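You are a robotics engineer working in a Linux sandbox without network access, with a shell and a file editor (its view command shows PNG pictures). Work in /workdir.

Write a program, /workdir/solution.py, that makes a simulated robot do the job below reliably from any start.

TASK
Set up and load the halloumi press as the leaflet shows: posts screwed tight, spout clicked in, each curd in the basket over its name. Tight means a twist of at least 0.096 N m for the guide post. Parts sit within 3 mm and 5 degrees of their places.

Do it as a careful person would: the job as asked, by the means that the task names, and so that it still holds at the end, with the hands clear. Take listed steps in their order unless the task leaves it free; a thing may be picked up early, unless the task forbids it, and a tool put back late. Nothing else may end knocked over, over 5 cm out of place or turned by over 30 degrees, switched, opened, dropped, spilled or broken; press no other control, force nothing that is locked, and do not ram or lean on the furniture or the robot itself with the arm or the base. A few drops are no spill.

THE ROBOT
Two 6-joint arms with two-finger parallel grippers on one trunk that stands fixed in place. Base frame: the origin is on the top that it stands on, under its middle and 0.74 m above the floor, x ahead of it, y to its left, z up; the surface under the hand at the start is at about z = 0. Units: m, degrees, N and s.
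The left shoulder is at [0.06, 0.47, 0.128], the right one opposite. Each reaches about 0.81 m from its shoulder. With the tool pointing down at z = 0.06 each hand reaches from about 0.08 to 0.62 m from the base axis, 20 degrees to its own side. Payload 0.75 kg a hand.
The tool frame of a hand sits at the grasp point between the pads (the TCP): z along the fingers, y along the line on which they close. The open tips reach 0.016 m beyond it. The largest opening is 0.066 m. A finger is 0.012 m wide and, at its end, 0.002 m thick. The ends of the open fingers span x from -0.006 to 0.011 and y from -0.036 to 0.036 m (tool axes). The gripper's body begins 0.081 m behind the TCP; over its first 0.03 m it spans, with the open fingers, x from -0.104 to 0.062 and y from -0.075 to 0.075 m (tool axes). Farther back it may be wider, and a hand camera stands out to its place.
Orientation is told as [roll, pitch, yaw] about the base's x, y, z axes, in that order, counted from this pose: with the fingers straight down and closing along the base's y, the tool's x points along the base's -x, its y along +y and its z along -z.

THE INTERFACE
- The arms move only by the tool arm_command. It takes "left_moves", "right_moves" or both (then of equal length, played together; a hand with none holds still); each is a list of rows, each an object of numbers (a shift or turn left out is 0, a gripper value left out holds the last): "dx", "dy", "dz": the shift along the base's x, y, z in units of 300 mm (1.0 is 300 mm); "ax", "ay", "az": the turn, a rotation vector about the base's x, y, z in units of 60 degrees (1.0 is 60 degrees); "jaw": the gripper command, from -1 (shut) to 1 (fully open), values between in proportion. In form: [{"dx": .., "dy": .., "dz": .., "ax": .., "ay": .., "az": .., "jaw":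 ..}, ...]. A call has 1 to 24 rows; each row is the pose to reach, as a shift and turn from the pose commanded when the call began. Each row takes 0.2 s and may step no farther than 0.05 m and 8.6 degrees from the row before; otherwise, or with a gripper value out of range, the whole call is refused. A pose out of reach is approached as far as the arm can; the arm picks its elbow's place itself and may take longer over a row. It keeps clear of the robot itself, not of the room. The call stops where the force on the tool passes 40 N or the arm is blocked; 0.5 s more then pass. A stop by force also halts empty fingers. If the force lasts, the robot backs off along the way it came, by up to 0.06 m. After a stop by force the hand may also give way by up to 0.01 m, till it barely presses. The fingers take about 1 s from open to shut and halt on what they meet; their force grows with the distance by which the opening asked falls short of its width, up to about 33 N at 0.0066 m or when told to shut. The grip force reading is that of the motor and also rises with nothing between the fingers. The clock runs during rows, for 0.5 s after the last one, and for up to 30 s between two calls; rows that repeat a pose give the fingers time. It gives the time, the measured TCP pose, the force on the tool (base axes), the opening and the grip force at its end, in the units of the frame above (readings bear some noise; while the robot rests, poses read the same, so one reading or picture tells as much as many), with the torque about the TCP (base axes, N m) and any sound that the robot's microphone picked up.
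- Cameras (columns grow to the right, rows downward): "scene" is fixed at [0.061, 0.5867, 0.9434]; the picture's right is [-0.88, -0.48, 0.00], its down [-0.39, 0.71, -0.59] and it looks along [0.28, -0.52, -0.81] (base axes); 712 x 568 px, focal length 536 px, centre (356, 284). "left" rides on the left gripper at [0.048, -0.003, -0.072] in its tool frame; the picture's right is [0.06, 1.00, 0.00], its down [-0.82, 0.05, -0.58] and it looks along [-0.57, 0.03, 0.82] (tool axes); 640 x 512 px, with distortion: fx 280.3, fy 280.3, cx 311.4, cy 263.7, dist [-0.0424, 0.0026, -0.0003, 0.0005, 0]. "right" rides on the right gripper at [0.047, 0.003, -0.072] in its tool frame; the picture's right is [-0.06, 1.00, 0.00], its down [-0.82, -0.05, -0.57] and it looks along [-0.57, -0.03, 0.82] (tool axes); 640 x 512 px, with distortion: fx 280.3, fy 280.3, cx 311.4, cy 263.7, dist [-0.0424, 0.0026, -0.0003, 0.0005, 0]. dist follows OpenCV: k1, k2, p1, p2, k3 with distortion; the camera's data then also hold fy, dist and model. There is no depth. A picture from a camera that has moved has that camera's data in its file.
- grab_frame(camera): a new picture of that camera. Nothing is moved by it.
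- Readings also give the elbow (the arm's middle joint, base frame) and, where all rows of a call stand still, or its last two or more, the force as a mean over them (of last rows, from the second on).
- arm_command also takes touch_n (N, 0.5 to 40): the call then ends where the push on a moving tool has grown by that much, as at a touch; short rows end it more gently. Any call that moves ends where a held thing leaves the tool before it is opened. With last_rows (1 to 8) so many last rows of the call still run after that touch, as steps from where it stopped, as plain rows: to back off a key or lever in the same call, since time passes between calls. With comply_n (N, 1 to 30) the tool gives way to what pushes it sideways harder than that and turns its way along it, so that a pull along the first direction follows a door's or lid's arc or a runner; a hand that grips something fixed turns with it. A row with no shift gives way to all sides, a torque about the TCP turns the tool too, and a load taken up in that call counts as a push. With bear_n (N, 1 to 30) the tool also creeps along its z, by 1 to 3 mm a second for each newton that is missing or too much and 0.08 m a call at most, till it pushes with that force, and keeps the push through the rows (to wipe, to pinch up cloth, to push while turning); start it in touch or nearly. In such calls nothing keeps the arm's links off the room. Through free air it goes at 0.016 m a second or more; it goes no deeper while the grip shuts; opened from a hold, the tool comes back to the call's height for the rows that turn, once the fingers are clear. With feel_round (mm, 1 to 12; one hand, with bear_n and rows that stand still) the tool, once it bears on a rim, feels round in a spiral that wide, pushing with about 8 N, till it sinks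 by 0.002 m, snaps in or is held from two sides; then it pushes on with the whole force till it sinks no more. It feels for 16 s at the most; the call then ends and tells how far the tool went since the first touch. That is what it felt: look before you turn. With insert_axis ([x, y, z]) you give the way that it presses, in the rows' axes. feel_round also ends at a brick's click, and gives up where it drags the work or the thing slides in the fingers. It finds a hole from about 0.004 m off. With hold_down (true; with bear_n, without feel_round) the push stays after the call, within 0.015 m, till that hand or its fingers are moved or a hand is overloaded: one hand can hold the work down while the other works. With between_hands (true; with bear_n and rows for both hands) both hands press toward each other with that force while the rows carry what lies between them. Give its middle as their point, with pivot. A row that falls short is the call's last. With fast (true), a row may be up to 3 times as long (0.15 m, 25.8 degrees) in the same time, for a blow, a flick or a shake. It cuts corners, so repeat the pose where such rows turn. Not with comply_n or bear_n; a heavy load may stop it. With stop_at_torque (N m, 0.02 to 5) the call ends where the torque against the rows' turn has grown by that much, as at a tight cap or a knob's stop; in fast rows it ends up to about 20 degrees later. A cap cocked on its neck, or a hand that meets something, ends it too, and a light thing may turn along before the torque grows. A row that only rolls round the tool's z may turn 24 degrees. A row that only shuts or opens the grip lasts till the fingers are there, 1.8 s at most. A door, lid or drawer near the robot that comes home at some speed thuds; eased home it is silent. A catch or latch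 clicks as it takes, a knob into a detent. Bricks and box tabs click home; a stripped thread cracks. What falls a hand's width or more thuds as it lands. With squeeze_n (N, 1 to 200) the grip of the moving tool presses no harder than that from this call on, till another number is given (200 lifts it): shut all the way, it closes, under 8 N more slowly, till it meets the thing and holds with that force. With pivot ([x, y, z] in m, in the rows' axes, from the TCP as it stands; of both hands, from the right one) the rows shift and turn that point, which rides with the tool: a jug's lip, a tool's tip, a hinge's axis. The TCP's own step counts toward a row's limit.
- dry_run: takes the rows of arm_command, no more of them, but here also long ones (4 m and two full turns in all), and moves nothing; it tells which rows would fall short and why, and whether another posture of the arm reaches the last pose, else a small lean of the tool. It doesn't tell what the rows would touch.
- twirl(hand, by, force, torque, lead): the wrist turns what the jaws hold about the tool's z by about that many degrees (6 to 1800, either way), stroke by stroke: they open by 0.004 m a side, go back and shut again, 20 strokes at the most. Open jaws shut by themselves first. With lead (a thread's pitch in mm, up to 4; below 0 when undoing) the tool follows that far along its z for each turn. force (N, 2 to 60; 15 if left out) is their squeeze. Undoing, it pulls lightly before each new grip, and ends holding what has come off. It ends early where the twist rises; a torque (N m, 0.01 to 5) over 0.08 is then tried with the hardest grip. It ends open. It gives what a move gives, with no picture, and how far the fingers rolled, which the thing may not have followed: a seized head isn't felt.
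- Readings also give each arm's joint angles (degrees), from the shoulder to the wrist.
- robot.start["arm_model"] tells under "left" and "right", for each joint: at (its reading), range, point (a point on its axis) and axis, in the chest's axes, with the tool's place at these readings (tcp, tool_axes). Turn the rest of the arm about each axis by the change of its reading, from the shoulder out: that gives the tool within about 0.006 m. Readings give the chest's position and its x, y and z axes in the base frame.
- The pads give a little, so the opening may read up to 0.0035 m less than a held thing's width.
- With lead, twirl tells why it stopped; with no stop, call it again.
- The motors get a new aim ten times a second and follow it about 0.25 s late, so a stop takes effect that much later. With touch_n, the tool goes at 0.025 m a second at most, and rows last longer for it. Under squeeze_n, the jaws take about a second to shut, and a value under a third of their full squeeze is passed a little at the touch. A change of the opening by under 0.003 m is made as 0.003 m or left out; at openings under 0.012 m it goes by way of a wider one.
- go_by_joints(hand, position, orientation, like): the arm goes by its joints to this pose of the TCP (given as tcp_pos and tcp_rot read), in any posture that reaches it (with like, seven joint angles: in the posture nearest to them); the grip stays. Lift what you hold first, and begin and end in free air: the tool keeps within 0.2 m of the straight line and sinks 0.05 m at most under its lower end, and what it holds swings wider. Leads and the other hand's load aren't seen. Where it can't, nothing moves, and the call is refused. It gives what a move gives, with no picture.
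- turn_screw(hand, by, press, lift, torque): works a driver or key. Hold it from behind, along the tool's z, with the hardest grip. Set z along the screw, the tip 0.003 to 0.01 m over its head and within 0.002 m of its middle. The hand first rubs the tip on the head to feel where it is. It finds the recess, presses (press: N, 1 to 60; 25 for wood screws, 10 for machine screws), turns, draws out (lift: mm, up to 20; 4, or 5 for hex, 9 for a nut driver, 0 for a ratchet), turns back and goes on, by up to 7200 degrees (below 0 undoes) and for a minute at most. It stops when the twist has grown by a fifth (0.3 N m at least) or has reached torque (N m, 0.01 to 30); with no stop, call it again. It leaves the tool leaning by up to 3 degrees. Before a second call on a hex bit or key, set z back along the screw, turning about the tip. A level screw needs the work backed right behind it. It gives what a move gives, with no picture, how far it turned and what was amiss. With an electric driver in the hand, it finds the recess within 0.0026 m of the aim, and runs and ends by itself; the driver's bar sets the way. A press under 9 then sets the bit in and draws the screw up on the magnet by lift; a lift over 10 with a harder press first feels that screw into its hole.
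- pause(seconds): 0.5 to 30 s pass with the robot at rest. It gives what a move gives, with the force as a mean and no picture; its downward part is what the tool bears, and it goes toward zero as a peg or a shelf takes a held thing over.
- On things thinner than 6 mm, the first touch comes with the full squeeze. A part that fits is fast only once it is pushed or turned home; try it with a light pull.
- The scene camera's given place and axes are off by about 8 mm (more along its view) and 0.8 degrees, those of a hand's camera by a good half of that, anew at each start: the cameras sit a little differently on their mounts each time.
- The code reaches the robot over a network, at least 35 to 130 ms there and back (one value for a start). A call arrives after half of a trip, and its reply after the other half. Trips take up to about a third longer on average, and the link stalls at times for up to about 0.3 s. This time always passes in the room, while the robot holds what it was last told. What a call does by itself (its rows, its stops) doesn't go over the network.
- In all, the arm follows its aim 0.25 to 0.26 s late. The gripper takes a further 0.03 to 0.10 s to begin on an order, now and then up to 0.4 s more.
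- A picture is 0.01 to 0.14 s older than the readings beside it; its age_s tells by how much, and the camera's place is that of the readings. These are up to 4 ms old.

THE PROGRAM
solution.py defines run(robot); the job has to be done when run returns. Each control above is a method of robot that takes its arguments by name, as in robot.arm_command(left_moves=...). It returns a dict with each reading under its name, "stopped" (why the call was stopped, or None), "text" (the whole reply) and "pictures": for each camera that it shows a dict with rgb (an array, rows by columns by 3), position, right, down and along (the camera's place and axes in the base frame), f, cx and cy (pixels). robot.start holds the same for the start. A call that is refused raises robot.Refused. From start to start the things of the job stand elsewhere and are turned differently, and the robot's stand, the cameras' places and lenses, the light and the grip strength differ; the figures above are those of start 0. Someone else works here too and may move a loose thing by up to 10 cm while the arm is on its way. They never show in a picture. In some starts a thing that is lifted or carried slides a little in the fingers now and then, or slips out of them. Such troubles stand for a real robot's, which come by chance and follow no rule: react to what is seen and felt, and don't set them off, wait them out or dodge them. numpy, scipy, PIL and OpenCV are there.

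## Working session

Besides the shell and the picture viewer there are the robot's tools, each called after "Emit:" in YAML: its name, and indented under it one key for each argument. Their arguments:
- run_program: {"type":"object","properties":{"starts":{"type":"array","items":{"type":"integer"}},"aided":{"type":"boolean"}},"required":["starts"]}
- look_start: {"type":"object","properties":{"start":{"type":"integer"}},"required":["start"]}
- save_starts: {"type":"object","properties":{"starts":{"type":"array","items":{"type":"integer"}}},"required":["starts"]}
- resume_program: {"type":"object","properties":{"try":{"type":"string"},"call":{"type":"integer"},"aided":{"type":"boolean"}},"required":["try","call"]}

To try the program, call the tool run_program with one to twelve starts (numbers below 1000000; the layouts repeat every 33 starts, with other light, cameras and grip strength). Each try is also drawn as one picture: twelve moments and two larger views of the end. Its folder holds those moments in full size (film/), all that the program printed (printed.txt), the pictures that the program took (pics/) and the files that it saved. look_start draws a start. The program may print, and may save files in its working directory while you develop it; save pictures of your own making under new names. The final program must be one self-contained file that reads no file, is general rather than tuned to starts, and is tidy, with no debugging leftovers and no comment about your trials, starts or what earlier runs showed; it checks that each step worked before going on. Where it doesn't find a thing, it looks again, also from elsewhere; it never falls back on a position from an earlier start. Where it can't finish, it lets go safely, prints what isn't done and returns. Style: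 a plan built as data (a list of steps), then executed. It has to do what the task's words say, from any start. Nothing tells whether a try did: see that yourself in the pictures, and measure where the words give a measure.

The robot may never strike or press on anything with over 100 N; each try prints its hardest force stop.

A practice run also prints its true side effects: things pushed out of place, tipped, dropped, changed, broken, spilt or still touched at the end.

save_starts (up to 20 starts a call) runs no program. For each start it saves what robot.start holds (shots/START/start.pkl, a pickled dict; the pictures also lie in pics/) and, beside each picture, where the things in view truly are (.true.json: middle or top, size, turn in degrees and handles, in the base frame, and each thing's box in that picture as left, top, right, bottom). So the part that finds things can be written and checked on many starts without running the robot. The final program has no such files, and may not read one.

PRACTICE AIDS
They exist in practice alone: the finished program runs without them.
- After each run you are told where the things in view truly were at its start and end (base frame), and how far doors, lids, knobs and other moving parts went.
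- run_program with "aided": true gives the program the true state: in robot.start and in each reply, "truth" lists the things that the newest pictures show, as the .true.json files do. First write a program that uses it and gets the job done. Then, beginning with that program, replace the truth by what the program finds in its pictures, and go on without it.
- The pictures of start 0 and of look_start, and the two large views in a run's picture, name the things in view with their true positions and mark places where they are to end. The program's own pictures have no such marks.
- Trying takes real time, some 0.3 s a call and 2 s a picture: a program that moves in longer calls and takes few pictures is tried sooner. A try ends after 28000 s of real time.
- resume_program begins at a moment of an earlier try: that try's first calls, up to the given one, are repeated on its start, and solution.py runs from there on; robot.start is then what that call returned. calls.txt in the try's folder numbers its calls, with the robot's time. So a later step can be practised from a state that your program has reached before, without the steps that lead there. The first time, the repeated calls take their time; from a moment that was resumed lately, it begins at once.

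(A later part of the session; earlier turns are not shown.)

```bash
cd /workdir && cat > t_stat.py <<'E'
import re,sys,collections,numpy as np
np.set_printoptions(precision=2,suppress=True,linewidth=200)
K=collections.defaultdict(list)
for name in sys.argv[1:]:
    H=collections.defaultdict(list); first=False
    for l in open(f'runs/{name}/log.txt'):
        m=re.match(r'\[(\d+)\] (\w+) (\w*) \[(.*?)\] (left|right) tilt',l)
        if m: hand=m[5]; first=True
        m=re.match(r'\[\d+\]     fit_in_hand (\w+) found (\S+) moved \[(.*)\]',l)
        if m and first:
            first=False; v=np.array(m[3].split(),float); H[hand].append(v); K[m[1]].append(v)
    print(name,*[f'{h} n={len(v)} y={np.median(np.array(v)[:,1]):.2f}+-{np.std(np.array(v)[:,1]):.2f}' for h,v in sorted(H.items())])
for k,v in K.items(): print(k,len(v),np.median(v,0),np.std(v,0))
E
python3 t_stat.py 028_start{0,1,2,3,5,21}; cat src/e_calibration.py
```

```text
028_start0 left n=3 y=0.50+-0.40 right n=4 y=0.20+-0.29
028_start1 left n=16 y=0.70+-0.28 right n=6 y=-0.10+-0.17
028_start2 left n=12 y=0.60+-0.16 right n=11 y=0.40+-0.32
028_start3 left n=6 y=0.45+-0.15 right n=17 y=0.60+-0.28
028_start5 left n=10 y=0.40+-0.24 right n=11 y=0.20+-0.28
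028_start21 left n=9 y=-0.30+-0.21 right n=18 y=0.80+-0.30
post 17 [-0.1  0.4  0.5 -0.1  0.   0. ] [0.74 0.45 0.64 0.08 0.75 0.17]
cup 7 [-0.3  0.7  0.1 -0.1  0.2  0. ] [0.23 0.34 0.36 0.2  0.9  0.03]
spout 9 [-0.2  0.4  0.1 -0.1 -0.2  0.2] [0.41 0.48 0.25 0.15 0.44 0.4 ]
basket 26 [-0.3   0.4   0.2  -0.1   0.05  0.  ] [0.64 0.35 0.35 0.14 0.79 0.11]
curd 22 [-0.2  0.5  0.3  0.  -0.3  0. ] [0.52 0.31 0.32 0.17 0.68 0.13]
follower 25 [-0.4  0.7  0.2  0.   0.2  0. ] [0.72 0.36 0.75 0.17 0.91 0.09]
beam 5 [ 0.1  0.5  0.5 -0.2  0.3  0.1] [0.24 0.08 0.52 0.08 0.61 0.23]
weight 12 [ 0.    0.25 -0.15 -0.15 -0.15  0.05] [0.34 0.38 0.16 0.22 0.34 0.17]
# ---------------------------------------------------------------- calibration
# Joint offsets and camera mounts, by bundle adjustment of features that several pictures share.

ARM_DOUBT = np.r_[[2 * DEG] * 6, [8 * MM] * 3, [0.5 * DEG] * 3]
PICTURE_DOUBT = np.repeat([0.2 * MM, 0.03 * DEG], 3)
TABLE_DOUBT = 3 * MM


def features_of(view):
    sift = cv2.SIFT_create(1500, contrastThreshold=0.015, enable_precise_upscale=True)
    marks, looks = sift.detectAndCompute(cv2.cvtColor(view.rgb, cv2.COLOR_RGB2GRAY), view.clear_mask())
    if len(marks) < 2:
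        return np.zeros((2, 2)), np.zeros((2, 128), np.float32)
    return view.undistort([mark.pt for mark in marks]), np.sqrt(looks / looks.sum(1, keepdims=True))


def matches_between(first, second):
    distance = np.sqrt(2 - 2 * (first[1] @ second[1].T).clip(0, 1))
    nearest, ranked = distance.argmin(1), np.partition(distance, 1, axis=1)
    mutual = distance.argmin(0)[nearest] == np.arange(len(nearest))
    kept = np.flatnonzero(mutual & (ranked[:, 0] < 0.8 * ranked[:, 1]))
    if len(kept) >= 15:
        agree = cv2.findEssentialMat(first[0][kept], second[0][nearest[kept]], np.eye(3), cv2.USAC_MAGSAC, 0.999, 0.003)[1]
        if agree is not None and agree.sum() >= 15:
            return np.c_[kept, nearest[kept]][agree[:, 0] > 0]
    return np.zeros((0, 2), int)


def feature_tracks(views):
    """For each sighting of a shared feature: the picture, the feature, and its ray in the camera's axes."""
    features = [features_of(view) for view in views]
    first = np.cumsum([0] + [len(rays) for rays, _ in features])
    stances = np.array([np.r_[view.eye + 0.2 * view.pose[:3, 2], 0.1 * view.pose[:3, 2]] for view in views])
    pairs = {tuple(sorted((i, j))) for i, stance in enumerate(stances) for j in norm(stances - stance).argsort()[1:15]}
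    links = np.vstack([matches_between(features[i], features[j]) + first[[i, j]] for i, j in sorted(pairs)])
    graph = sparse.coo_matrix((np.ones(len(links)), links.T), shape=(first[-1],) * 2)
    track = sparse.csgraph.connected_components(graph, directed=False)[1]
    picture = np.repeat(np.arange(len(views)), np.diff(first))
    sightings = np.bincount(track)
    pictures = np.bincount(np.unique(np.c_[track, picture], axis=0)[:, 0])
    kept = ((sightings >= 2) & (sightings == pictures))[track]
    rays = np.vstack([rays for rays, _ in features])
    return picture[kept], np.unique(track[kept], return_inverse=True)[1], rays[kept]


def sums_by(index, values):
    sums = np.zeros((index.max() + 1, *values.shape[1:]))
    np.add.at(sums, index, values)
    return sums


def triangulate(cameras, track, rays):
    ways = unit(np.einsum("nij,nj->ni", cameras[:, :3, :3], np.c_[rays, np.ones(len(rays))]))
    across = np.eye(3) - ways[:, :, None] * ways[:, None]
    return np.linalg.solve(sums_by(track, across) + 1e-9 * np.eye(3), sums_by(track, across @ cameras[:, :3, 3:]))[..., 0]


def calibrate(arms, views):
    """Sets each arm's offsets and mount, with the table at z = 0. Gives the median error in pixels."""
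    for arm in arms:
        seen = [twist_between(arm.told_mount, mount) for mount in arm.mounts_seen]
        arm.told_mount = nudged(arm.told_mount, np.median(seen, 0))
    for view in views:
        view.locate()
    picture, track, rays = feature_tracks(views)
    doubt = np.r_[np.tile(ARM_DOUBT, len(arms)), np.tile(PICTURE_DOUBT, len(views)), TABLE_DOUBT]
    errors, size = np.zeros(len(doubt)), 6 * len(views)
    for k, arm in enumerate(arms):
        errors[12 * k:12 * k + 12] = np.r_[arm.offsets, twist_between(arm.told_mount, arm.mount)]
    for round_, scale in enumerate([30, 20, 10, 10, 5, 5, 3, 2, 1, 1, 0.6, 0.5, 0.5, 0.5, 0.5, 0.5]):
        cameras, chain = [], np.c_[np.zeros((size, 12 * len(arms))), np.eye(size), np.arange(size) % 6 == 2]
        for i, view in enumerate(views):
            at = 12 * arms.index(view.arm)
            tool, points, axes = forward(view.arm.told_shoulder + errors[-1] * UP, view.reading + errors[at:at + 6])
            camera = tool @ nudged(view.arm.told_mount, errors[at + 6:at + 12])
            cameras.append(nudged(camera, errors[12 * len(arms) + 6 * i:][:6]))
            chain[6 * i:6 * i + 6, at:at + 12] = np.c_[np.c_[np.cross(axes, camera[:3, 3] - points), axes].T,
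                                                       np.kron(np.eye(2), tool[:3, :3])]
        cameras = np.array(cameras)[picture]
        if round_ in (0, 2, 4, 6):
            marks = triangulate(cameras, track, rays)
        reach = marks[track] - cameras[:, :3, 3]
        local = np.einsum("nji,nj->ni", cameras[:, :3, :3], reach)
        depth = local[:, 2:].clip(0.02)
        miss = (local[:, :2] / depth - rays) * views[0].focal
        weight = ((0.04 < depth) & (depth < 1.5)) / np.hypot(1, norm(miss)[:, None] / scale) / max(0.6 * scale, 0.3)
        by_mark = np.concatenate([np.broadcast_to(np.eye(2), (len(rays), 2, 2)), -(local[:, :2] / depth)[..., None]], 2)
        by_mark = by_mark @ cameras[:, :3, :3].transpose(0, 2, 1) * (weight * views[0].focal / depth)[..., None]
        slopes = np.concatenate([-by_mark, np.cross(by_mark, reach[:, None]), by_mark], 2)
        columns = np.c_[6 * picture[:, None] + np.arange(6), size + 3 * track[:, None] + np.arange(3)]
        jacobian = sparse.csr_matrix((slopes.ravel(), np.repeat(columns, 2, 0).ravel(), np.arange(2 * len(rays) + 1) * 9))
        hessian, gradient = (jacobian.T @ jacobian).tocsr(), jacobian.T @ (miss * weight).ravel()
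        blocks = sums_by(track, by_mark.transpose(0, 2, 1) @ by_mark) + 100 * np.eye(3)
        if round_ >= 10:
            height = marks[:, 2]
            sure = (np.linalg.inv(blocks)[:, 2, 2] < (2 * MM) ** 2) & (np.abs(height) < (8 if round_ < 13 else 3) * MM)
            pull = sure / (MM ** 2 + height ** 2)
            blocks[:, 2, 2] += pull
            gradient[size + 2::3] += pull * height
        loose = sparse.bsr_matrix((np.linalg.inv(blocks), np.arange(len(marks)), np.arange(len(marks) + 1))).tocsr()
        coupling = hessian[:size, size:]
        reduced = (hessian[:size, :size] - coupling @ loose @ coupling.T).toarray()
        step = -np.linalg.solve(chain.T @ reduced @ chain + np.diag(doubt ** -2),
                                chain.T @ (gradient[:size] - coupling @ (loose @ gradient[size:])) + errors / doubt ** 2)
        errors += step
        marks -= (loose @ (gradient[size:] + coupling.T @ (chain @ step))).reshape(-1, 3)
    for k, arm in enumerate(arms):
        arm.offsets, arm.mount = errors[12 * k:12 * k + 6], nudged(arm.told_mount, errors[12 * k + 6:12 * k + 12])
        arm.shoulder = arm.told_shoulder + errors[-1] * UP
    for view in views:
        view.locate()
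    return float(np.median(norm(miss)))
```

```bash
cd /workdir && cat src/f_finding.py
```

```text
# -------------------------------------------------------------------- finding

@dataclass
class Looks:
    """How a kind of thing rests on the table and shows from above."""
    count: int
    rest: np.ndarray
    levels: tuple
    yaws: np.ndarray
    play: dict
    tints: list


def yaws_of(step, span=360):
    return np.arange(0, span, step) * DEG


LYING_POST = pose((0, 0, 16.4 * MM), about_y(93.9 * DEG))
CURD_TINTS = {"plain": (0.5, -0.23, -0.31), "mint": (0.45, -0.29, -0.08), "chilli": (0.35, 0.03, -0.02)}
LOOKS = {
    "board": Looks(1, pose(), (88, 10), yaws_of(3), dict(x=8, y=8, yaw=3), [(0.17, 0, 0.08)]),
    "leaflet": Looks(1, pose(), (4,), np.arange(-30, 31, 3) * DEG, dict(x=8, y=30, yaw=3), [(0.5, -0.23, -0.31)]),
    "slate": Looks(1, pose(), (4,), yaws_of(3, 180), dict(x=8, y=6, yaw=3), [(-0.25, -0.25, -0.38)]),
    "beam": Looks(1, pose(), (15,), yaws_of(3, 180), dict(x=5, y=8, yaw=2), [(-0.2, 0.04, -0.14)]),
    "curd": Looks(4, pose(), (45,), yaws_of(360), dict(x=5, y=5), list(CURD_TINTS.values())),
    "cup": Looks(1, pose(), (45,), yaws_of(360), dict(x=5, y=5), [(-0.1, -0.2, -0.3)]),
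    "weight": Looks(2, pose(), (32,), yaws_of(360), dict(x=5, y=5), [(-0.55, -0.18, -0.29)]),
    "basket": Looks(4, pose(), (32,), yaws_of(360), dict(x=5, y=5), [(-0.3, -0.09, 0.1)]),
    "follower": Looks(4, pose(), (10, 32), yaws_of(360), dict(x=5, y=5), [(0.22, -0.05, 0.05)]),
    "post": Looks(2, LYING_POST, (15,), yaws_of(6), dict(x=8, y=5, z=1, pitch=1, yaw=5), [(0.0, 0.02, 0.18)]),
    "spout": Looks(1, pose(), (10,), yaws_of(10), dict(x=5, y=5, yaw=8),
                   [(-0.5, 0.36, 0.2), (-0.2, 0.25, 0.1), (0.3, 0.15, 0.0), (0.45, -0.15, -0.2)]),
}
TINT_SPREAD = np.array([0.3, 0.08, 0.1], np.float32)
CELL = 2.5 * MM
LEAST_MERIT = {"leaflet": 0.2, "slate": 0.3, "board": 0.3, "spout": 0.65}
TABLE_TOP = np.array([[-0.05, -0.72], [0.84, 0.72]])


def likeness(tint, kinds):
    """From 0 to 1: how like one of these tints, and how unlike the table's, each tint is."""
    own, table = [np.min([(((tint - np.float32(kind)) / TINT_SPREAD) ** 2).sum(-1) for kind in group], 0)
                  for group in (kinds, [(-0.15, 0, 0), (0.1, 0, 0)])]
    return (table + 0.2) / (table + 0.6) / (1 + own / 4) ** 2


def learn_table_tint(arm, views):
    grid = np.stack(np.meshgrid(np.arange(0.1, 0.7, 0.02), np.arange(-0.6, 0.6, 0.02), [0.0]), -1)[:, :, 0]
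    tints = []
    for view in views:
        pixels, shown = view.shows(grid)
        tints.append(view.tint(pixels)[shown & (norm(grid - view.eye) < 0.5)])
    arm.table_tint = arm.table_tint + np.median(np.vstack(tints), 0)


class TopView:
    """The pictures laid over each other on level planes, in which only edges at that height coincide."""

    def __init__(self, views, area, screens=()):
        self.views, self.corner, self.screens, self.levels = views, area[0], screens, {}
        self.grid = np.stack(np.meshgrid(*[np.arange(*ends, CELL) for ends in area.T]), -1)

    def shadow(self, view, height):
        """Where the screens hide the plane at this height."""
        mask = np.zeros(self.grid.shape[:2], np.uint8)
        for screen in self.screens:
            for loft in screen.shape.lofts:
                corners = apply(screen.pose, loft) - view.eye
                depth = view.eye[2] - height
                if corners[:, 2].max() > -depth:
                    cast = view.eye[:2] + corners[:, :2] * depth / (-corners[:, 2:]).clip(0.02, depth)
                    cv2.fillConvexPoly(mask, cv2.convexHull(((cast - self.corner) / CELL).astype(np.int32)), 1)
        return mask > 0

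    def level(self, millimetres):
        """The mean tint, and the mean edge strength as a vector of twice the edge's angle."""
        if millimetres not in self.levels:
            points = np.dstack([self.grid, np.full(self.grid.shape[:2], millimetres * MM)]).astype(np.float32)
            sums = np.zeros((*points.shape[:2], 6), np.float32)
            for view in self.views:
                pixels, shown = view.shows(points)
                rays = (view.eye - points).astype(np.float32)
                weight = (shown & ~self.shadow(view, millimetres * MM)) * (rays[..., 2] / (rays ** 2).sum(2) ** 1.5) ** 2
                colour = view.sample(pixels)
                dx, dy = [cv2.Sobel(colour, -1, *axis, scale=0.125) / (colour[..., :1] + 30) for axis in ((1, 0), (0, 1))]
                edge = np.dstack([(dx * dx - dy * dy).sum(2), 2 * (dx * dy).sum(2)])
                edge /= norm(edge)[..., None] + 0.03 ** 2
                sums += np.dstack([view.tint(pixels), edge, np.ones_like(weight)]) * weight[..., None]
            means = sums[..., :5] / (sums[..., 5:] + 1)
            self.levels[millimetres] = means[..., :3], cv2.GaussianBlur(means[..., 3:], (0, 0), 0.8)
        return self.levels[millimetres]

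    def candidates(self, kind, count, rest=None):
        """The poses at which the kind's outline and tint match best."""
        shape, looks = SHAPES[kind], LOOKS[kind]
        rest = looks.rest if rest is None else rest
        facing = shape.normals @ rest[2, :3] > 0.05
        shown = (facing[:, 0] != facing[:, 1]) | (shape.crease & facing.any(1))
        points, tangents = apply(rest, shape.points[shown]), shape.tangents[shown] @ rest[:3, :3].T
        gaps = np.abs(points[:, 2:] - np.array(looks.levels) * MM)
        shown = (gaps.min(1) < 9 * MM) & (np.abs(tangents[:, 2]) < 0.7)
        points, tangents, level = points[shown], tangents[shown], gaps.argmin(1)[shown]
        skin = apply(rest, shape.skin)
        skin = skin[np.abs(skin[:, 2] - looks.levels[0] * MM) < 25 * MM]
        middle = skin.mean(0) * [1, 1, 0]
        half = int(norm((np.vstack([points, skin]) - middle)[:, :2]).max() / CELL) + 2

        def correlate(image, places, weights, yaw):
            kernel = np.zeros((2 * half + 1, 2 * half + 1), np.float32)
            cells = np.rint((places - middle) @ about_z(yaw).T / CELL).astype(int) + half
            np.add.at(kernel, (cells[:, 1], cells[:, 0]), weights)
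            return cv2.filter2D(image, -1, kernel, borderType=cv2.BORDER_CONSTANT)

        tint = likeness(self.level(looks.levels[0])[0], looks.tints)
        best, best_yaw = np.zeros((2, *tint.shape))
        for yaw in looks.yaws:
            angles = 2 * (np.arctan2(tangents[:, 1], tangents[:, 0]) + yaw) + np.pi
            edges = sum(correlate(self.level(height)[1][..., i], points[level == k], wave(angles[level == k]), yaw)
                        for k, height in enumerate(looks.levels) for i, wave in enumerate((np.cos, np.sin)))
            score = edges / len(points) * (0.2 + correlate(tint, skin, 1 / len(skin), yaw))
            best, best_yaw = np.maximum(best, score), np.where(score > best, yaw, best_yaw)
        poses = []
        for _ in range(count):
            cell = np.unravel_index(best.argmax(), best.shape)
            for flip in (0, np.pi)[:1 + (kind in ("post", "spout"))]:
                poses.append(pose((*self.grid[cell], 0), about_z(best_yaw[cell] + flip)) @ shifted(rest, -middle))
            best[norm(self.grid - self.grid[cell]) < 0.02] = 0
        return poses


def nearest_views(views, point, count):
    shown = [view for view in views if view.shows(point[None, None])[1].all()]
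    return sorted(shown, key=lambda view: norm(view.eye - point))[:count]


def tints_of(thing, views, others=()):
    """Tints of the thing's skin where the pictures show it."""
    skin = apply(thing.pose, thing.shape.skin[::1 + len(thing.shape.skin) // 400])
    tints = [np.zeros((0, 3))]
    for view in views:
        pixels, shown = view.shows(skin[None])
        shown &= ~view.hidden(skin, [(body.shape, body.pose) for body in (thing, *others)])
        tints.append(view.tint(pixels)[shown])
    return np.vstack(tints)


def merit_of(thing, found, views, others):
    """How well a fitted thing matches the pictures, by the share of its edges that was found and by its tint."""
    tints = tints_of(thing, views, others)
    return found * (0.7 + likeness(tints, LOOKS[thing.kind].tints).mean()) if len(tints) else 0.0


def flavour_of(curd, views, others):
    _, red, yellow = tints_of(curd, nearest_views(views, curd.centre, 4), others).T
    return "mint" if np.percentile(yellow - red, 80) > 0.16 else "chilli" if np.percentile(red, 80) > 0.03 else "plain"


def name_patch(board, y):
    """A grid of points over the name under the ring at y."""
    across, up = np.meshgrid(np.sign(y) * NAME_Y[abs(y)] + np.arange(-21, 21, 0.5), np.arange(66, 79, 0.5))
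    return apply(board.pose, np.dstack([np.full(up.shape, FRONT), across, up]) * MM)


def redness_of_ink(patch, view):
    """How much redder the letters in the patch are than the wood round them."""
    tints = view.tint(view.project(patch)).reshape(-1, 3)
    dark, light = np.array_split(tints[tints[:, 0].argsort()], 4)[::3]
    ink = dark.mean(0) - light.mean(0)
    return ink[1] / max(-ink[0], 0.2)


def share_on_slate(kind, T, others):
    """How much of the thing's underside lies over the slate."""
    skin = apply(T, SHAPES[kind].skin)
    underside = skin[skin[:, 2] < skin[:, 2].min() + 8 * MM]
    return max([np.mean((np.abs(apply(inverse(slate.pose), underside)) < slate.shape.skin.max(0) + 2 * MM)[:, :2].all(1))
                for slate in others if slate.kind == "slate"], default=0.0)


def fit_on_table(kind, T, views, others=()):
    """The thing fitted to the pictures near this pose, and how well it matches them."""
    shape, looks = SHAPES[kind], LOOKS[kind]
    views = nearest_views(views, apply(T, shape.centre), 8 if shape.radius > 0.1 else 4)
    play = looks.play | (dict(z=4, roll=14, pitch=14) if 0 < share_on_slate(kind, T, others) < 0.65 else {})
    spread = spread_of(**play, axes=about_z(heading(T @ inverse(looks.rest))), pivot=T[:3, :3] @ shape.centre)
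    T, found = refine(shape, search(shape, T, views, spread, others), views, spread / 2, others)
    thing = Thing(kind, T)
    return thing, merit_of(thing, found, views, others)


def overlaps(thing, other):
    """Whether the two would take up much the same place on the table."""
    if "slate" in (thing.kind, other.kind) or norm(thing.centre - other.centre) > thing.shape.radius + other.shape.radius:
        return False
    small, large = sorted((thing, other), key=lambda body: body.shape.radius)
    gaps = cKDTree(apply(large.pose, large.shape.skin)[:, :2]).query(apply(small.pose, small.shape.skin)[:, :2])[0]
    return np.mean(gaps < 3 * MM) > 0.4


def find_things(views, wanted, known, area=TABLE_TOP):
    """Looks for the wanted numbers of each kind among the known things. Gives those that it is sure of."""
    screens = [thing for thing in known if thing.kind in ("board", "leaflet", "slate")]
    top, fits, found = TopView(views, area, screens), [], []
    for kind, count in wanted.items():
        for T in top.candidates(kind, count + 4):
            raised = SLATE_TOP * MM * min(1, 2 * share_on_slate(kind, T, screens))
            fits.append(fit_on_table(kind, shifted(T, raised * UP), views, screens))
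    for thing, merit in sorted(fits, key=lambda fit: -fit[1]):
        taken = sum(other.kind == thing.kind for other in found) == wanted[thing.kind]
        if merit > LEAST_MERIT.get(thing.kind, 0.45) and not taken and not any(overlaps(thing, other) for other in known + found):
            found.append(thing)
    for curd in (thing for thing in found if thing.kind == "curd"):
        curd.flavour = flavour_of(curd, views, [other for other in known + found if other is not curd])
    return found
```

```bash
cd /workdir && ls && wc -l src/*.py x_*.py
```

```text
__pycache__
an1.py
an10.py
an2.py
an3.py
an4.py
an5.py
an6.py
an7.py
an8.py
an9.py
build.py
core.py
devlib.py
dims.py
dv.py
geo.py
kin.py
m1.py
m2.py
m3.py
m4.py
m5.py
mont.py
pics
runs
rv.py
sfm.py
shots
solution.py
src
src_bak1
src_bak2
start0
state
strokes.py
t_bask.py
t_cal.py
t_col.py
t_curd.py
t_dbg.py
t_det.py
t_det2.py
t_fail.py
t_grip.py
t_kin.py
t_leaf.py
t_mos.py
t_names.py
t_plan.py
t_probe.py
t_probe2.py
t_scale.py
t_show.py
t_stat.py
t_stroke.py
t_stud.py
t_wall.py
t_zb.py
v
x_dev.py
x_e1.py
x_ident.py
x_ident2.py
x_probe.py
x_servo.py
x_simple.py
x_survey.py
   142 src/a_base.py
   131 src/b_shapes.py
   236 src/c_sight.py
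   170 src/d_arm.py
   114 src/e_calibration.py
   215 src/f_finding.py
   288 src/g_planning.py
   434 src/h_workshop.py
   129 x_dev.py
     3 x_e1.py
    32 x_ident.py
    36 x_ident2.py
    29 x_probe.py
    29 x_servo.py
    24 x_simple.py
    48 x_survey.py
  2060 total
```

```bash
cd /workdir && cat src/a_base.py src/b_shapes.py
```

```text
"""Sets up and loads the halloumi press in the order of its leaflet.

The arms first calibrate themselves from their own pictures. Every part has a
mesh model that is fitted to the edges in those pictures: on the table, in the
fingers and in its place. The job is a list of steps, each one checked by sight.
"""
import functools
import itertools
from dataclasses import dataclass, replace

import cv2
import numpy as np
from scipy import sparse
from scipy.spatial import cKDTree
from scipy.spatial.transform import Rotation

MM = 0.001
DEG = np.pi / 180
UP = np.array([0.0, 0.0, 1.0])
HANDS = ("left", "right")
SIDE = {"left": 1, "right": -1}


class Trouble(Exception):
    """A step did not go as it should."""


# ---------------------------------------------------------------- rigid poses

def turn(vector):
    return Rotation.from_rotvec(vector).as_matrix()


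def turn_of(matrix):
    return Rotation.from_matrix(matrix).as_rotvec()


def spinner(axis):
    """A function that gives the rotations about this axis by an angle or an array of them."""
    cross = np.cross(np.eye(3), axis)
    return lambda a: np.eye(3) + np.multiply.outer(np.sin(a), cross) + np.multiply.outer(1 - np.cos(a), cross @ cross)


about_x, about_y, about_z = map(spinner, np.eye(3))


def pose(position=(0, 0, 0), rotation=np.eye(3)):
    T = np.zeros((*np.broadcast_shapes(np.shape(position)[:-1], rotation.shape[:-2]), 4, 4))
    T[..., :3, :3], T[..., :3, 3], T[..., 3, 3] = rotation, position, 1
    return T


def inverse(T):
    return pose(-T[:3, :3].T @ T[:3, 3], T[:3, :3].T)


def apply(T, points):
    """The points as the pose, or each of several poses, puts them."""
    return np.asarray(points) @ T[..., :3, :3].swapaxes(-1, -2) + (T[:3, 3] if T.ndim == 2 else T[..., None, :3, 3])


def shifted(T, shift):
    return pose(T[..., :3, 3] + shift, T[..., :3, :3])


def nudged(T, twist):
    """T shifted by twist[:3] and turned about its own origin by twist[3:]."""
    return pose(T[:3, 3] + twist[:3], turn(twist[3:]) @ orthonormal(T[:3, :3]))


def twist_between(A, B):
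    return np.r_[B[:3, 3] - A[:3, 3], turn_of(B[:3, :3] @ A[:3, :3].T)]


def norm(v):
    return np.linalg.norm(v, axis=-1)


def unit(v):
    return v / np.maximum(norm(v), 1e-12)[..., None]


def orthonormal(matrix):
    u, _, v = np.linalg.svd(matrix)
    return u @ v


def wrap(angle):
    return (angle + np.pi) % (2 * np.pi) - np.pi


def heading(T):
    return np.arctan2(T[1, 0], T[0, 0])


def lean(T):
    return np.arccos(np.clip(T[..., 2, 2], -1, 1))


def tool_axes(yaw, tilt=0.0):
    """Fingers down, then tilted by tilt toward the compass direction yaw."""
    return about_z(yaw) @ about_y(np.pi - tilt)


# ----------------------------------------------------------------- kinematics

LINKS = np.array([[0, 0, 0], [0, 0, 0], [0.05955, 0, 0.3], [0, 0, 0.2], [0, 0, 0.1], [0, 0, 0.1047]])
TCP_BEYOND_ROLL = 0.095
JOINT_LOW = np.array([-120, -95, 29, -130, 18, -166]) * DEG
JOINT_HIGH = np.array([120, 66, 165, 130, 120, 166]) * DEG


def forward(shoulder, q):
    """The tool pose, and each joint's point and axis, for one set of angles or many."""
    R, p, points, axes = about_z(0 * q[..., 0]), shoulder, [], []
    for i, link in enumerate(LINKS):
        bends = i in (1, 2, 4)
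        p = p + R @ link
        points.append(p)
        axes.append(R[..., 1 if bends else 2])
        R = R @ (about_y if bends else about_z)(q[..., i])
    return pose(p + R[..., 2] * TCP_BEYOND_ROLL, R), np.stack(points, -2), np.stack(axes, -2)


def backward(shoulder, T, least_elbow=0.0):
    """Joint angles with the elbow up and the wrist unflipped. Out of reach, the hand falls short."""
    wrist = T[..., :3, 3] - T[..., :3, 2] * (LINKS[5, 2] + TCP_BEYOND_ROLL) - shoulder
    upper, fore, crook = norm(LINKS[2]), LINKS[3, 2] + LINKS[4, 2], np.arctan2(LINKS[2, 0], LINKS[2, 2])
    bend = np.arccos(np.clip((norm(wrist) ** 2 - upper ** 2 - fore ** 2) / (2 * upper * fore), -1, 1))
    bend = np.maximum(bend, least_elbow - crook)
    waist = np.arctan2(wrist[..., 1], wrist[..., 0])
    lift = (np.arctan2(norm(wrist[..., :2]), wrist[..., 2]) - crook
            - np.arctan2(fore * np.sin(bend), upper + fore * np.cos(bend)))
    W = (about_z(waist) @ about_y(lift + bend + crook)).swapaxes(-1, -2) @ T[..., :3, :3]
    return np.stack([waist, lift, bend + crook, np.arctan2(W[..., 1, 2], W[..., 0, 2]),
                     lean(W), np.arctan2(W[..., 2, 1], -W[..., 2, 0])], -1)


def within_limits(q, grace=0.0):
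    return bool(((JOINT_LOW - grace < q) & (q < JOINT_HIGH + grace)).all())


# --------------------------------------------------------------------- shapes
# A shape is a list of lofts: stacks of closed rings of points, in millimetres.

def lathe(profile, x=0.0, y=0.0, sides=32):
    """A round body from (radius, height) pairs, bottom first and up the outside."""
    a = np.arange(sides) * 2 * np.pi / sides
    return np.array([np.c_[x + r * np.cos(a), y + r * np.sin(a), np.full(sides, z)] for r, z in profile])


def solid(*rings):
    """A convex body between anticlockwise rings, closed at both ends."""
    rings = np.array(rings, float)
    ends = [np.broadcast_to(ring.mean(0), ring.shape) for ring in (rings[0], rings[-1])]
    return np.array([ends[0], *rings, ends[1]])


def prism(outline, z0, z1):
    return solid(*[[(x, y, z) for x, y in outline] for z in (z0, z1)])


def box(x0, x1, y0, y1, z0, z1):
    return prism([(x0, y0), (x1, y0), (x1, y1), (x0, y1)], z0, z1)


def hoop(inner, outer, z0, z1, x=0.0, y=0.0):
    return lathe([(outer, z0), (outer, z1), (inner, z1), (inner, z0)], x, y, 24)


def mirrored(loft):
    return loft[:, ::-1] * [1, -1, 1]


class Shape:
    """Triangles (what it hides), edge samples (what it looks like) and skin points (what it touches).
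    The true edges may stray from the samples by its roughness."""

    def __init__(self, lofts, step=2.0, grain=3.0, rough=0.15):
        self.lofts = [rings.reshape(-1, 3) * MM for rings in lofts]
        triangles, edges = [], []
        for rings in lofts:
            ahead = np.roll(rings, -1, 1)
            a, b, c, d = rings[:-1], ahead[:-1], ahead[1:], rings[1:]
            normal = unit(np.cross(c - a, d - b))
            triangles += [np.stack([a, b, c], 2), np.stack([a, c, d], 2)]
            padded = np.concatenate([-normal[:1], normal, -normal[-1:]])
            edges.append(np.stack([rings, ahead, padded[:-1], padded[1:]], 2).reshape(-1, 4, 3))
            walls = slice(int(np.ptp(rings[0], axis=0).max() == 0),
                          len(a) - int(np.ptp(rings[-1], axis=0).max() == 0))
            edges.append(np.stack([a, d, np.roll(normal, 1, 1), normal], 2)[walls].reshape(-1, 4, 3))
        triangles = np.concatenate([t.reshape(-1, 3, 3) for t in triangles])
        area = norm(np.cross(triangles[:, 1] - triangles[:, 0], triangles[:, 2] - triangles[:, 0])) / 2
        self.triangles = triangles[area > 1e-6] * MM

        edges = np.concatenate(edges)
        count = np.ceil(norm(edges[:, 1] - edges[:, 0]) / step).astype(int)
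        share = np.concatenate([(np.arange(n) + 0.5) / max(n, 1) for n in count])[:, None]
        edges = np.repeat(edges, count, 0)
        self.points = (edges[:, 0] * (1 - share) + edges[:, 1] * share) * MM
        self.tangents = unit(edges[:, 1] - edges[:, 0])
        self.normals = edges[:, 2:]
        self.crease = (self.normals[:, 0] * self.normals[:, 1]).sum(1) < 0.7
        self.rough = np.full(len(edges), rough * MM)

        rng = np.random.default_rng(0)
        chosen = rng.choice(len(area), int(6 * area.sum() / grain ** 2), p=area / area.sum())
        skin = np.einsum("nk,nkd->nd", rng.dirichlet([1, 1, 1], len(chosen)), triangles[chosen])
        skin = np.vstack([self.points[self.crease] / MM, skin])
        self.skin = skin[np.unique(np.floor(skin / grain), axis=0, return_index=True)[1]] * MM
        corners = self.triangles.reshape(-1, 3)
        self.centre = (corners.min(0) + corners.max(0)) / 2
        self.radius = norm(corners - self.centre).max()


# The board's frame: origin on the table under the middle of its top, x away from the names.
DECK = 86
FRONT = -49.5
RING_Y = (99, 33, -33, -99)
NAME_Y = {99: 99, 33: 42}
STUD_Y = 157
STUD_TOP = 95.5
CUP_SEAT = (-105, 0, 8.7)
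CRADLE_SEAT = (FRONT - 1.3, 0, 68)
PEG_Y = 66
PEG_TOP = 55
BEAM_TOP = 16
POST_LENGTH, POST_WIDTH = 125, 18
CURD_HEIGHT = 44
BASKET_FLOOR = 3.7
FOLLOWER_HEIGHT = 30
SLATE_TOP = 5.3

SPOUT_WALLS = [box(0, 21.4, 9.2, 11.8, 2, 16), prism([(21.4, 9.2), (49, 4.5), (49, 6.7), (21.4, 11.8)], 2, 10)]
BOARD_SIDES = [box(-59.5, 59.5, 130, 159.5, 0, 61), box(-70, FRONT, 13.2, 16.4, 66.5, 71.5),
               lathe([(3.7, DECK), (3.7, STUD_TOP), (0, STUD_TOP)], 0, STUD_Y, 16)]
SHAPES = {
    "board": Shape([box(FRONT, -FRONT, -179.7, 179.7, 61, DECK), box(-139, -39.5, -34, 34, 0, 7.5),
                    box(-39.5, -8.5, -130, 130, 0, 7), box(-70, FRONT, -16.4, 16.4, 59, 66.5),
                    hoop(24.1, 28.1, 7.5, 13, CUP_SEAT[0]), *[hoop(27, 31.7, DECK, 90.4, 0, y) for y in RING_Y],
                    *BOARD_SIDES, *map(mirrored, BOARD_SIDES)], step=3),
    "beam": Shape([box(-18, 18, -176, 176, 0, BEAM_TOP),
                   *[lathe([(10, BEAM_TOP), (10, BEAM_TOP - 0.5)], 0, y, 24) for y in (-STUD_Y, STUD_Y)],
                   *[lathe([(6, BEAM_TOP), (6, 50), (3.7, PEG_TOP), (0, PEG_TOP)], 0, y, 16) for y in (-PEG_Y, PEG_Y)]]),
    "post": Shape([lathe([(0, 0), (15.5, 0), (15.5, 12), (9, 12), (9, 115), (6, POST_LENGTH), (0, POST_LENGTH)])]),
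    "cup": Shape([lathe([(0, 0), (22.8, 0), (26.2, 46), (23, 46), (20.7, 5), (20, 3.6), (18.6, 3), (0, 3)])], rough=0.3),
    "spout": Shape([prism([(0, -11.8), (21.4, -11.8), (49, -6.7), (49, 6.7), (21.4, 11.8), (0, 11.8)], 0, 2),
                    *SPOUT_WALLS, *map(mirrored, SPOUT_WALLS)], step=1.5, grain=2),
    "basket": Shape([lathe([(0, 0), (24.7, 0), (28.8, 35.8), (25.9, 35.8), (22.7, 6), (22, 4.4), (20.5, BASKET_FLOOR),
                            (0, BASKET_FLOOR)])], rough=0.6),
    "curd": Shape([lathe([(0, 0), (17.8, 0), (19.2, 0.4), (20.2, 1.4), (20.7, 2.8), (24.1, 41.5), (23.8, 42.8), (22.9, 43.7),
                          (21.6, CURD_HEIGHT), (0, CURD_HEIGHT)])]),
    "follower": Shape([lathe([(0, 0), (23.5, 0), (23.5, 7.8), (8.9, 7.8), (8.9, FOLLOWER_HEIGHT), (0, FOLLOWER_HEIGHT)])]),
    "weight": Shape([lathe([(6.5, 0), (25, 0), (25, 30), (6.5, 30), (6.5, 0)])]),
    "leaflet": Shape([solid([(0, -210, 4), (3, -210, 4), (3, 210, 4), (0, 210, 4)],
                            [(148, -210, 266), (151, -210, 266), (151, 210, 266), (148, 210, 266)]),
                      box(3, 160, -210, 210, 0, 4)], step=6, grain=6),
    "slate": Shape([box(-165, 165, -33.6, 33.6, 0, SLATE_TOP)], step=4, grain=4),
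}

# The robot's own bases and pole; one finger in the tool's axes, its gripping face at y = 0; the gripper's body.
FIXTURES = Shape([*[lathe([(105, 0), (105, 20), (70, 20), (70, 170), (0, 170)], 60, y) for y in (-470, 470)],
                  lathe([(58, 0), (58, 45), (40, 45), (40, 110), (30, 110), (30, 700), (0, 700)], -18)], step=5, grain=5)
FINGER_BLADE = solid([(-28, 7, -56), (19, 7, -56), (11, 31, -56), (-16, 31, -56)],
                     [(-16, 4, -25), (15, 4, -25), (10.5, 31, -25), (-6, 16, -25)],
                     [(-2, 0, 15.4), (7, 0, 17.9), (7, 2, 17.9), (-2, 2, 15.4)])
FINGER_ROOT = box(-30, 26, 7, 42, -81, -42)
FINGERS = {1: Shape([FINGER_BLADE, FINGER_ROOT], step=4, grain=5),
           -1: Shape([mirrored(FINGER_BLADE), mirrored(FINGER_ROOT)], step=4, grain=5)}
GRIPPER_BODY = Shape([box(-30, 26, -76, 76, -104, -81), box(-108, -30, -25, 25, -130, -81), box(26, 64, -9, 9, -93, -70),
                      lathe([(0, -220), (48, -220), (48, -135), (32, -104)], sides=12)], step=8, grain=12)
```

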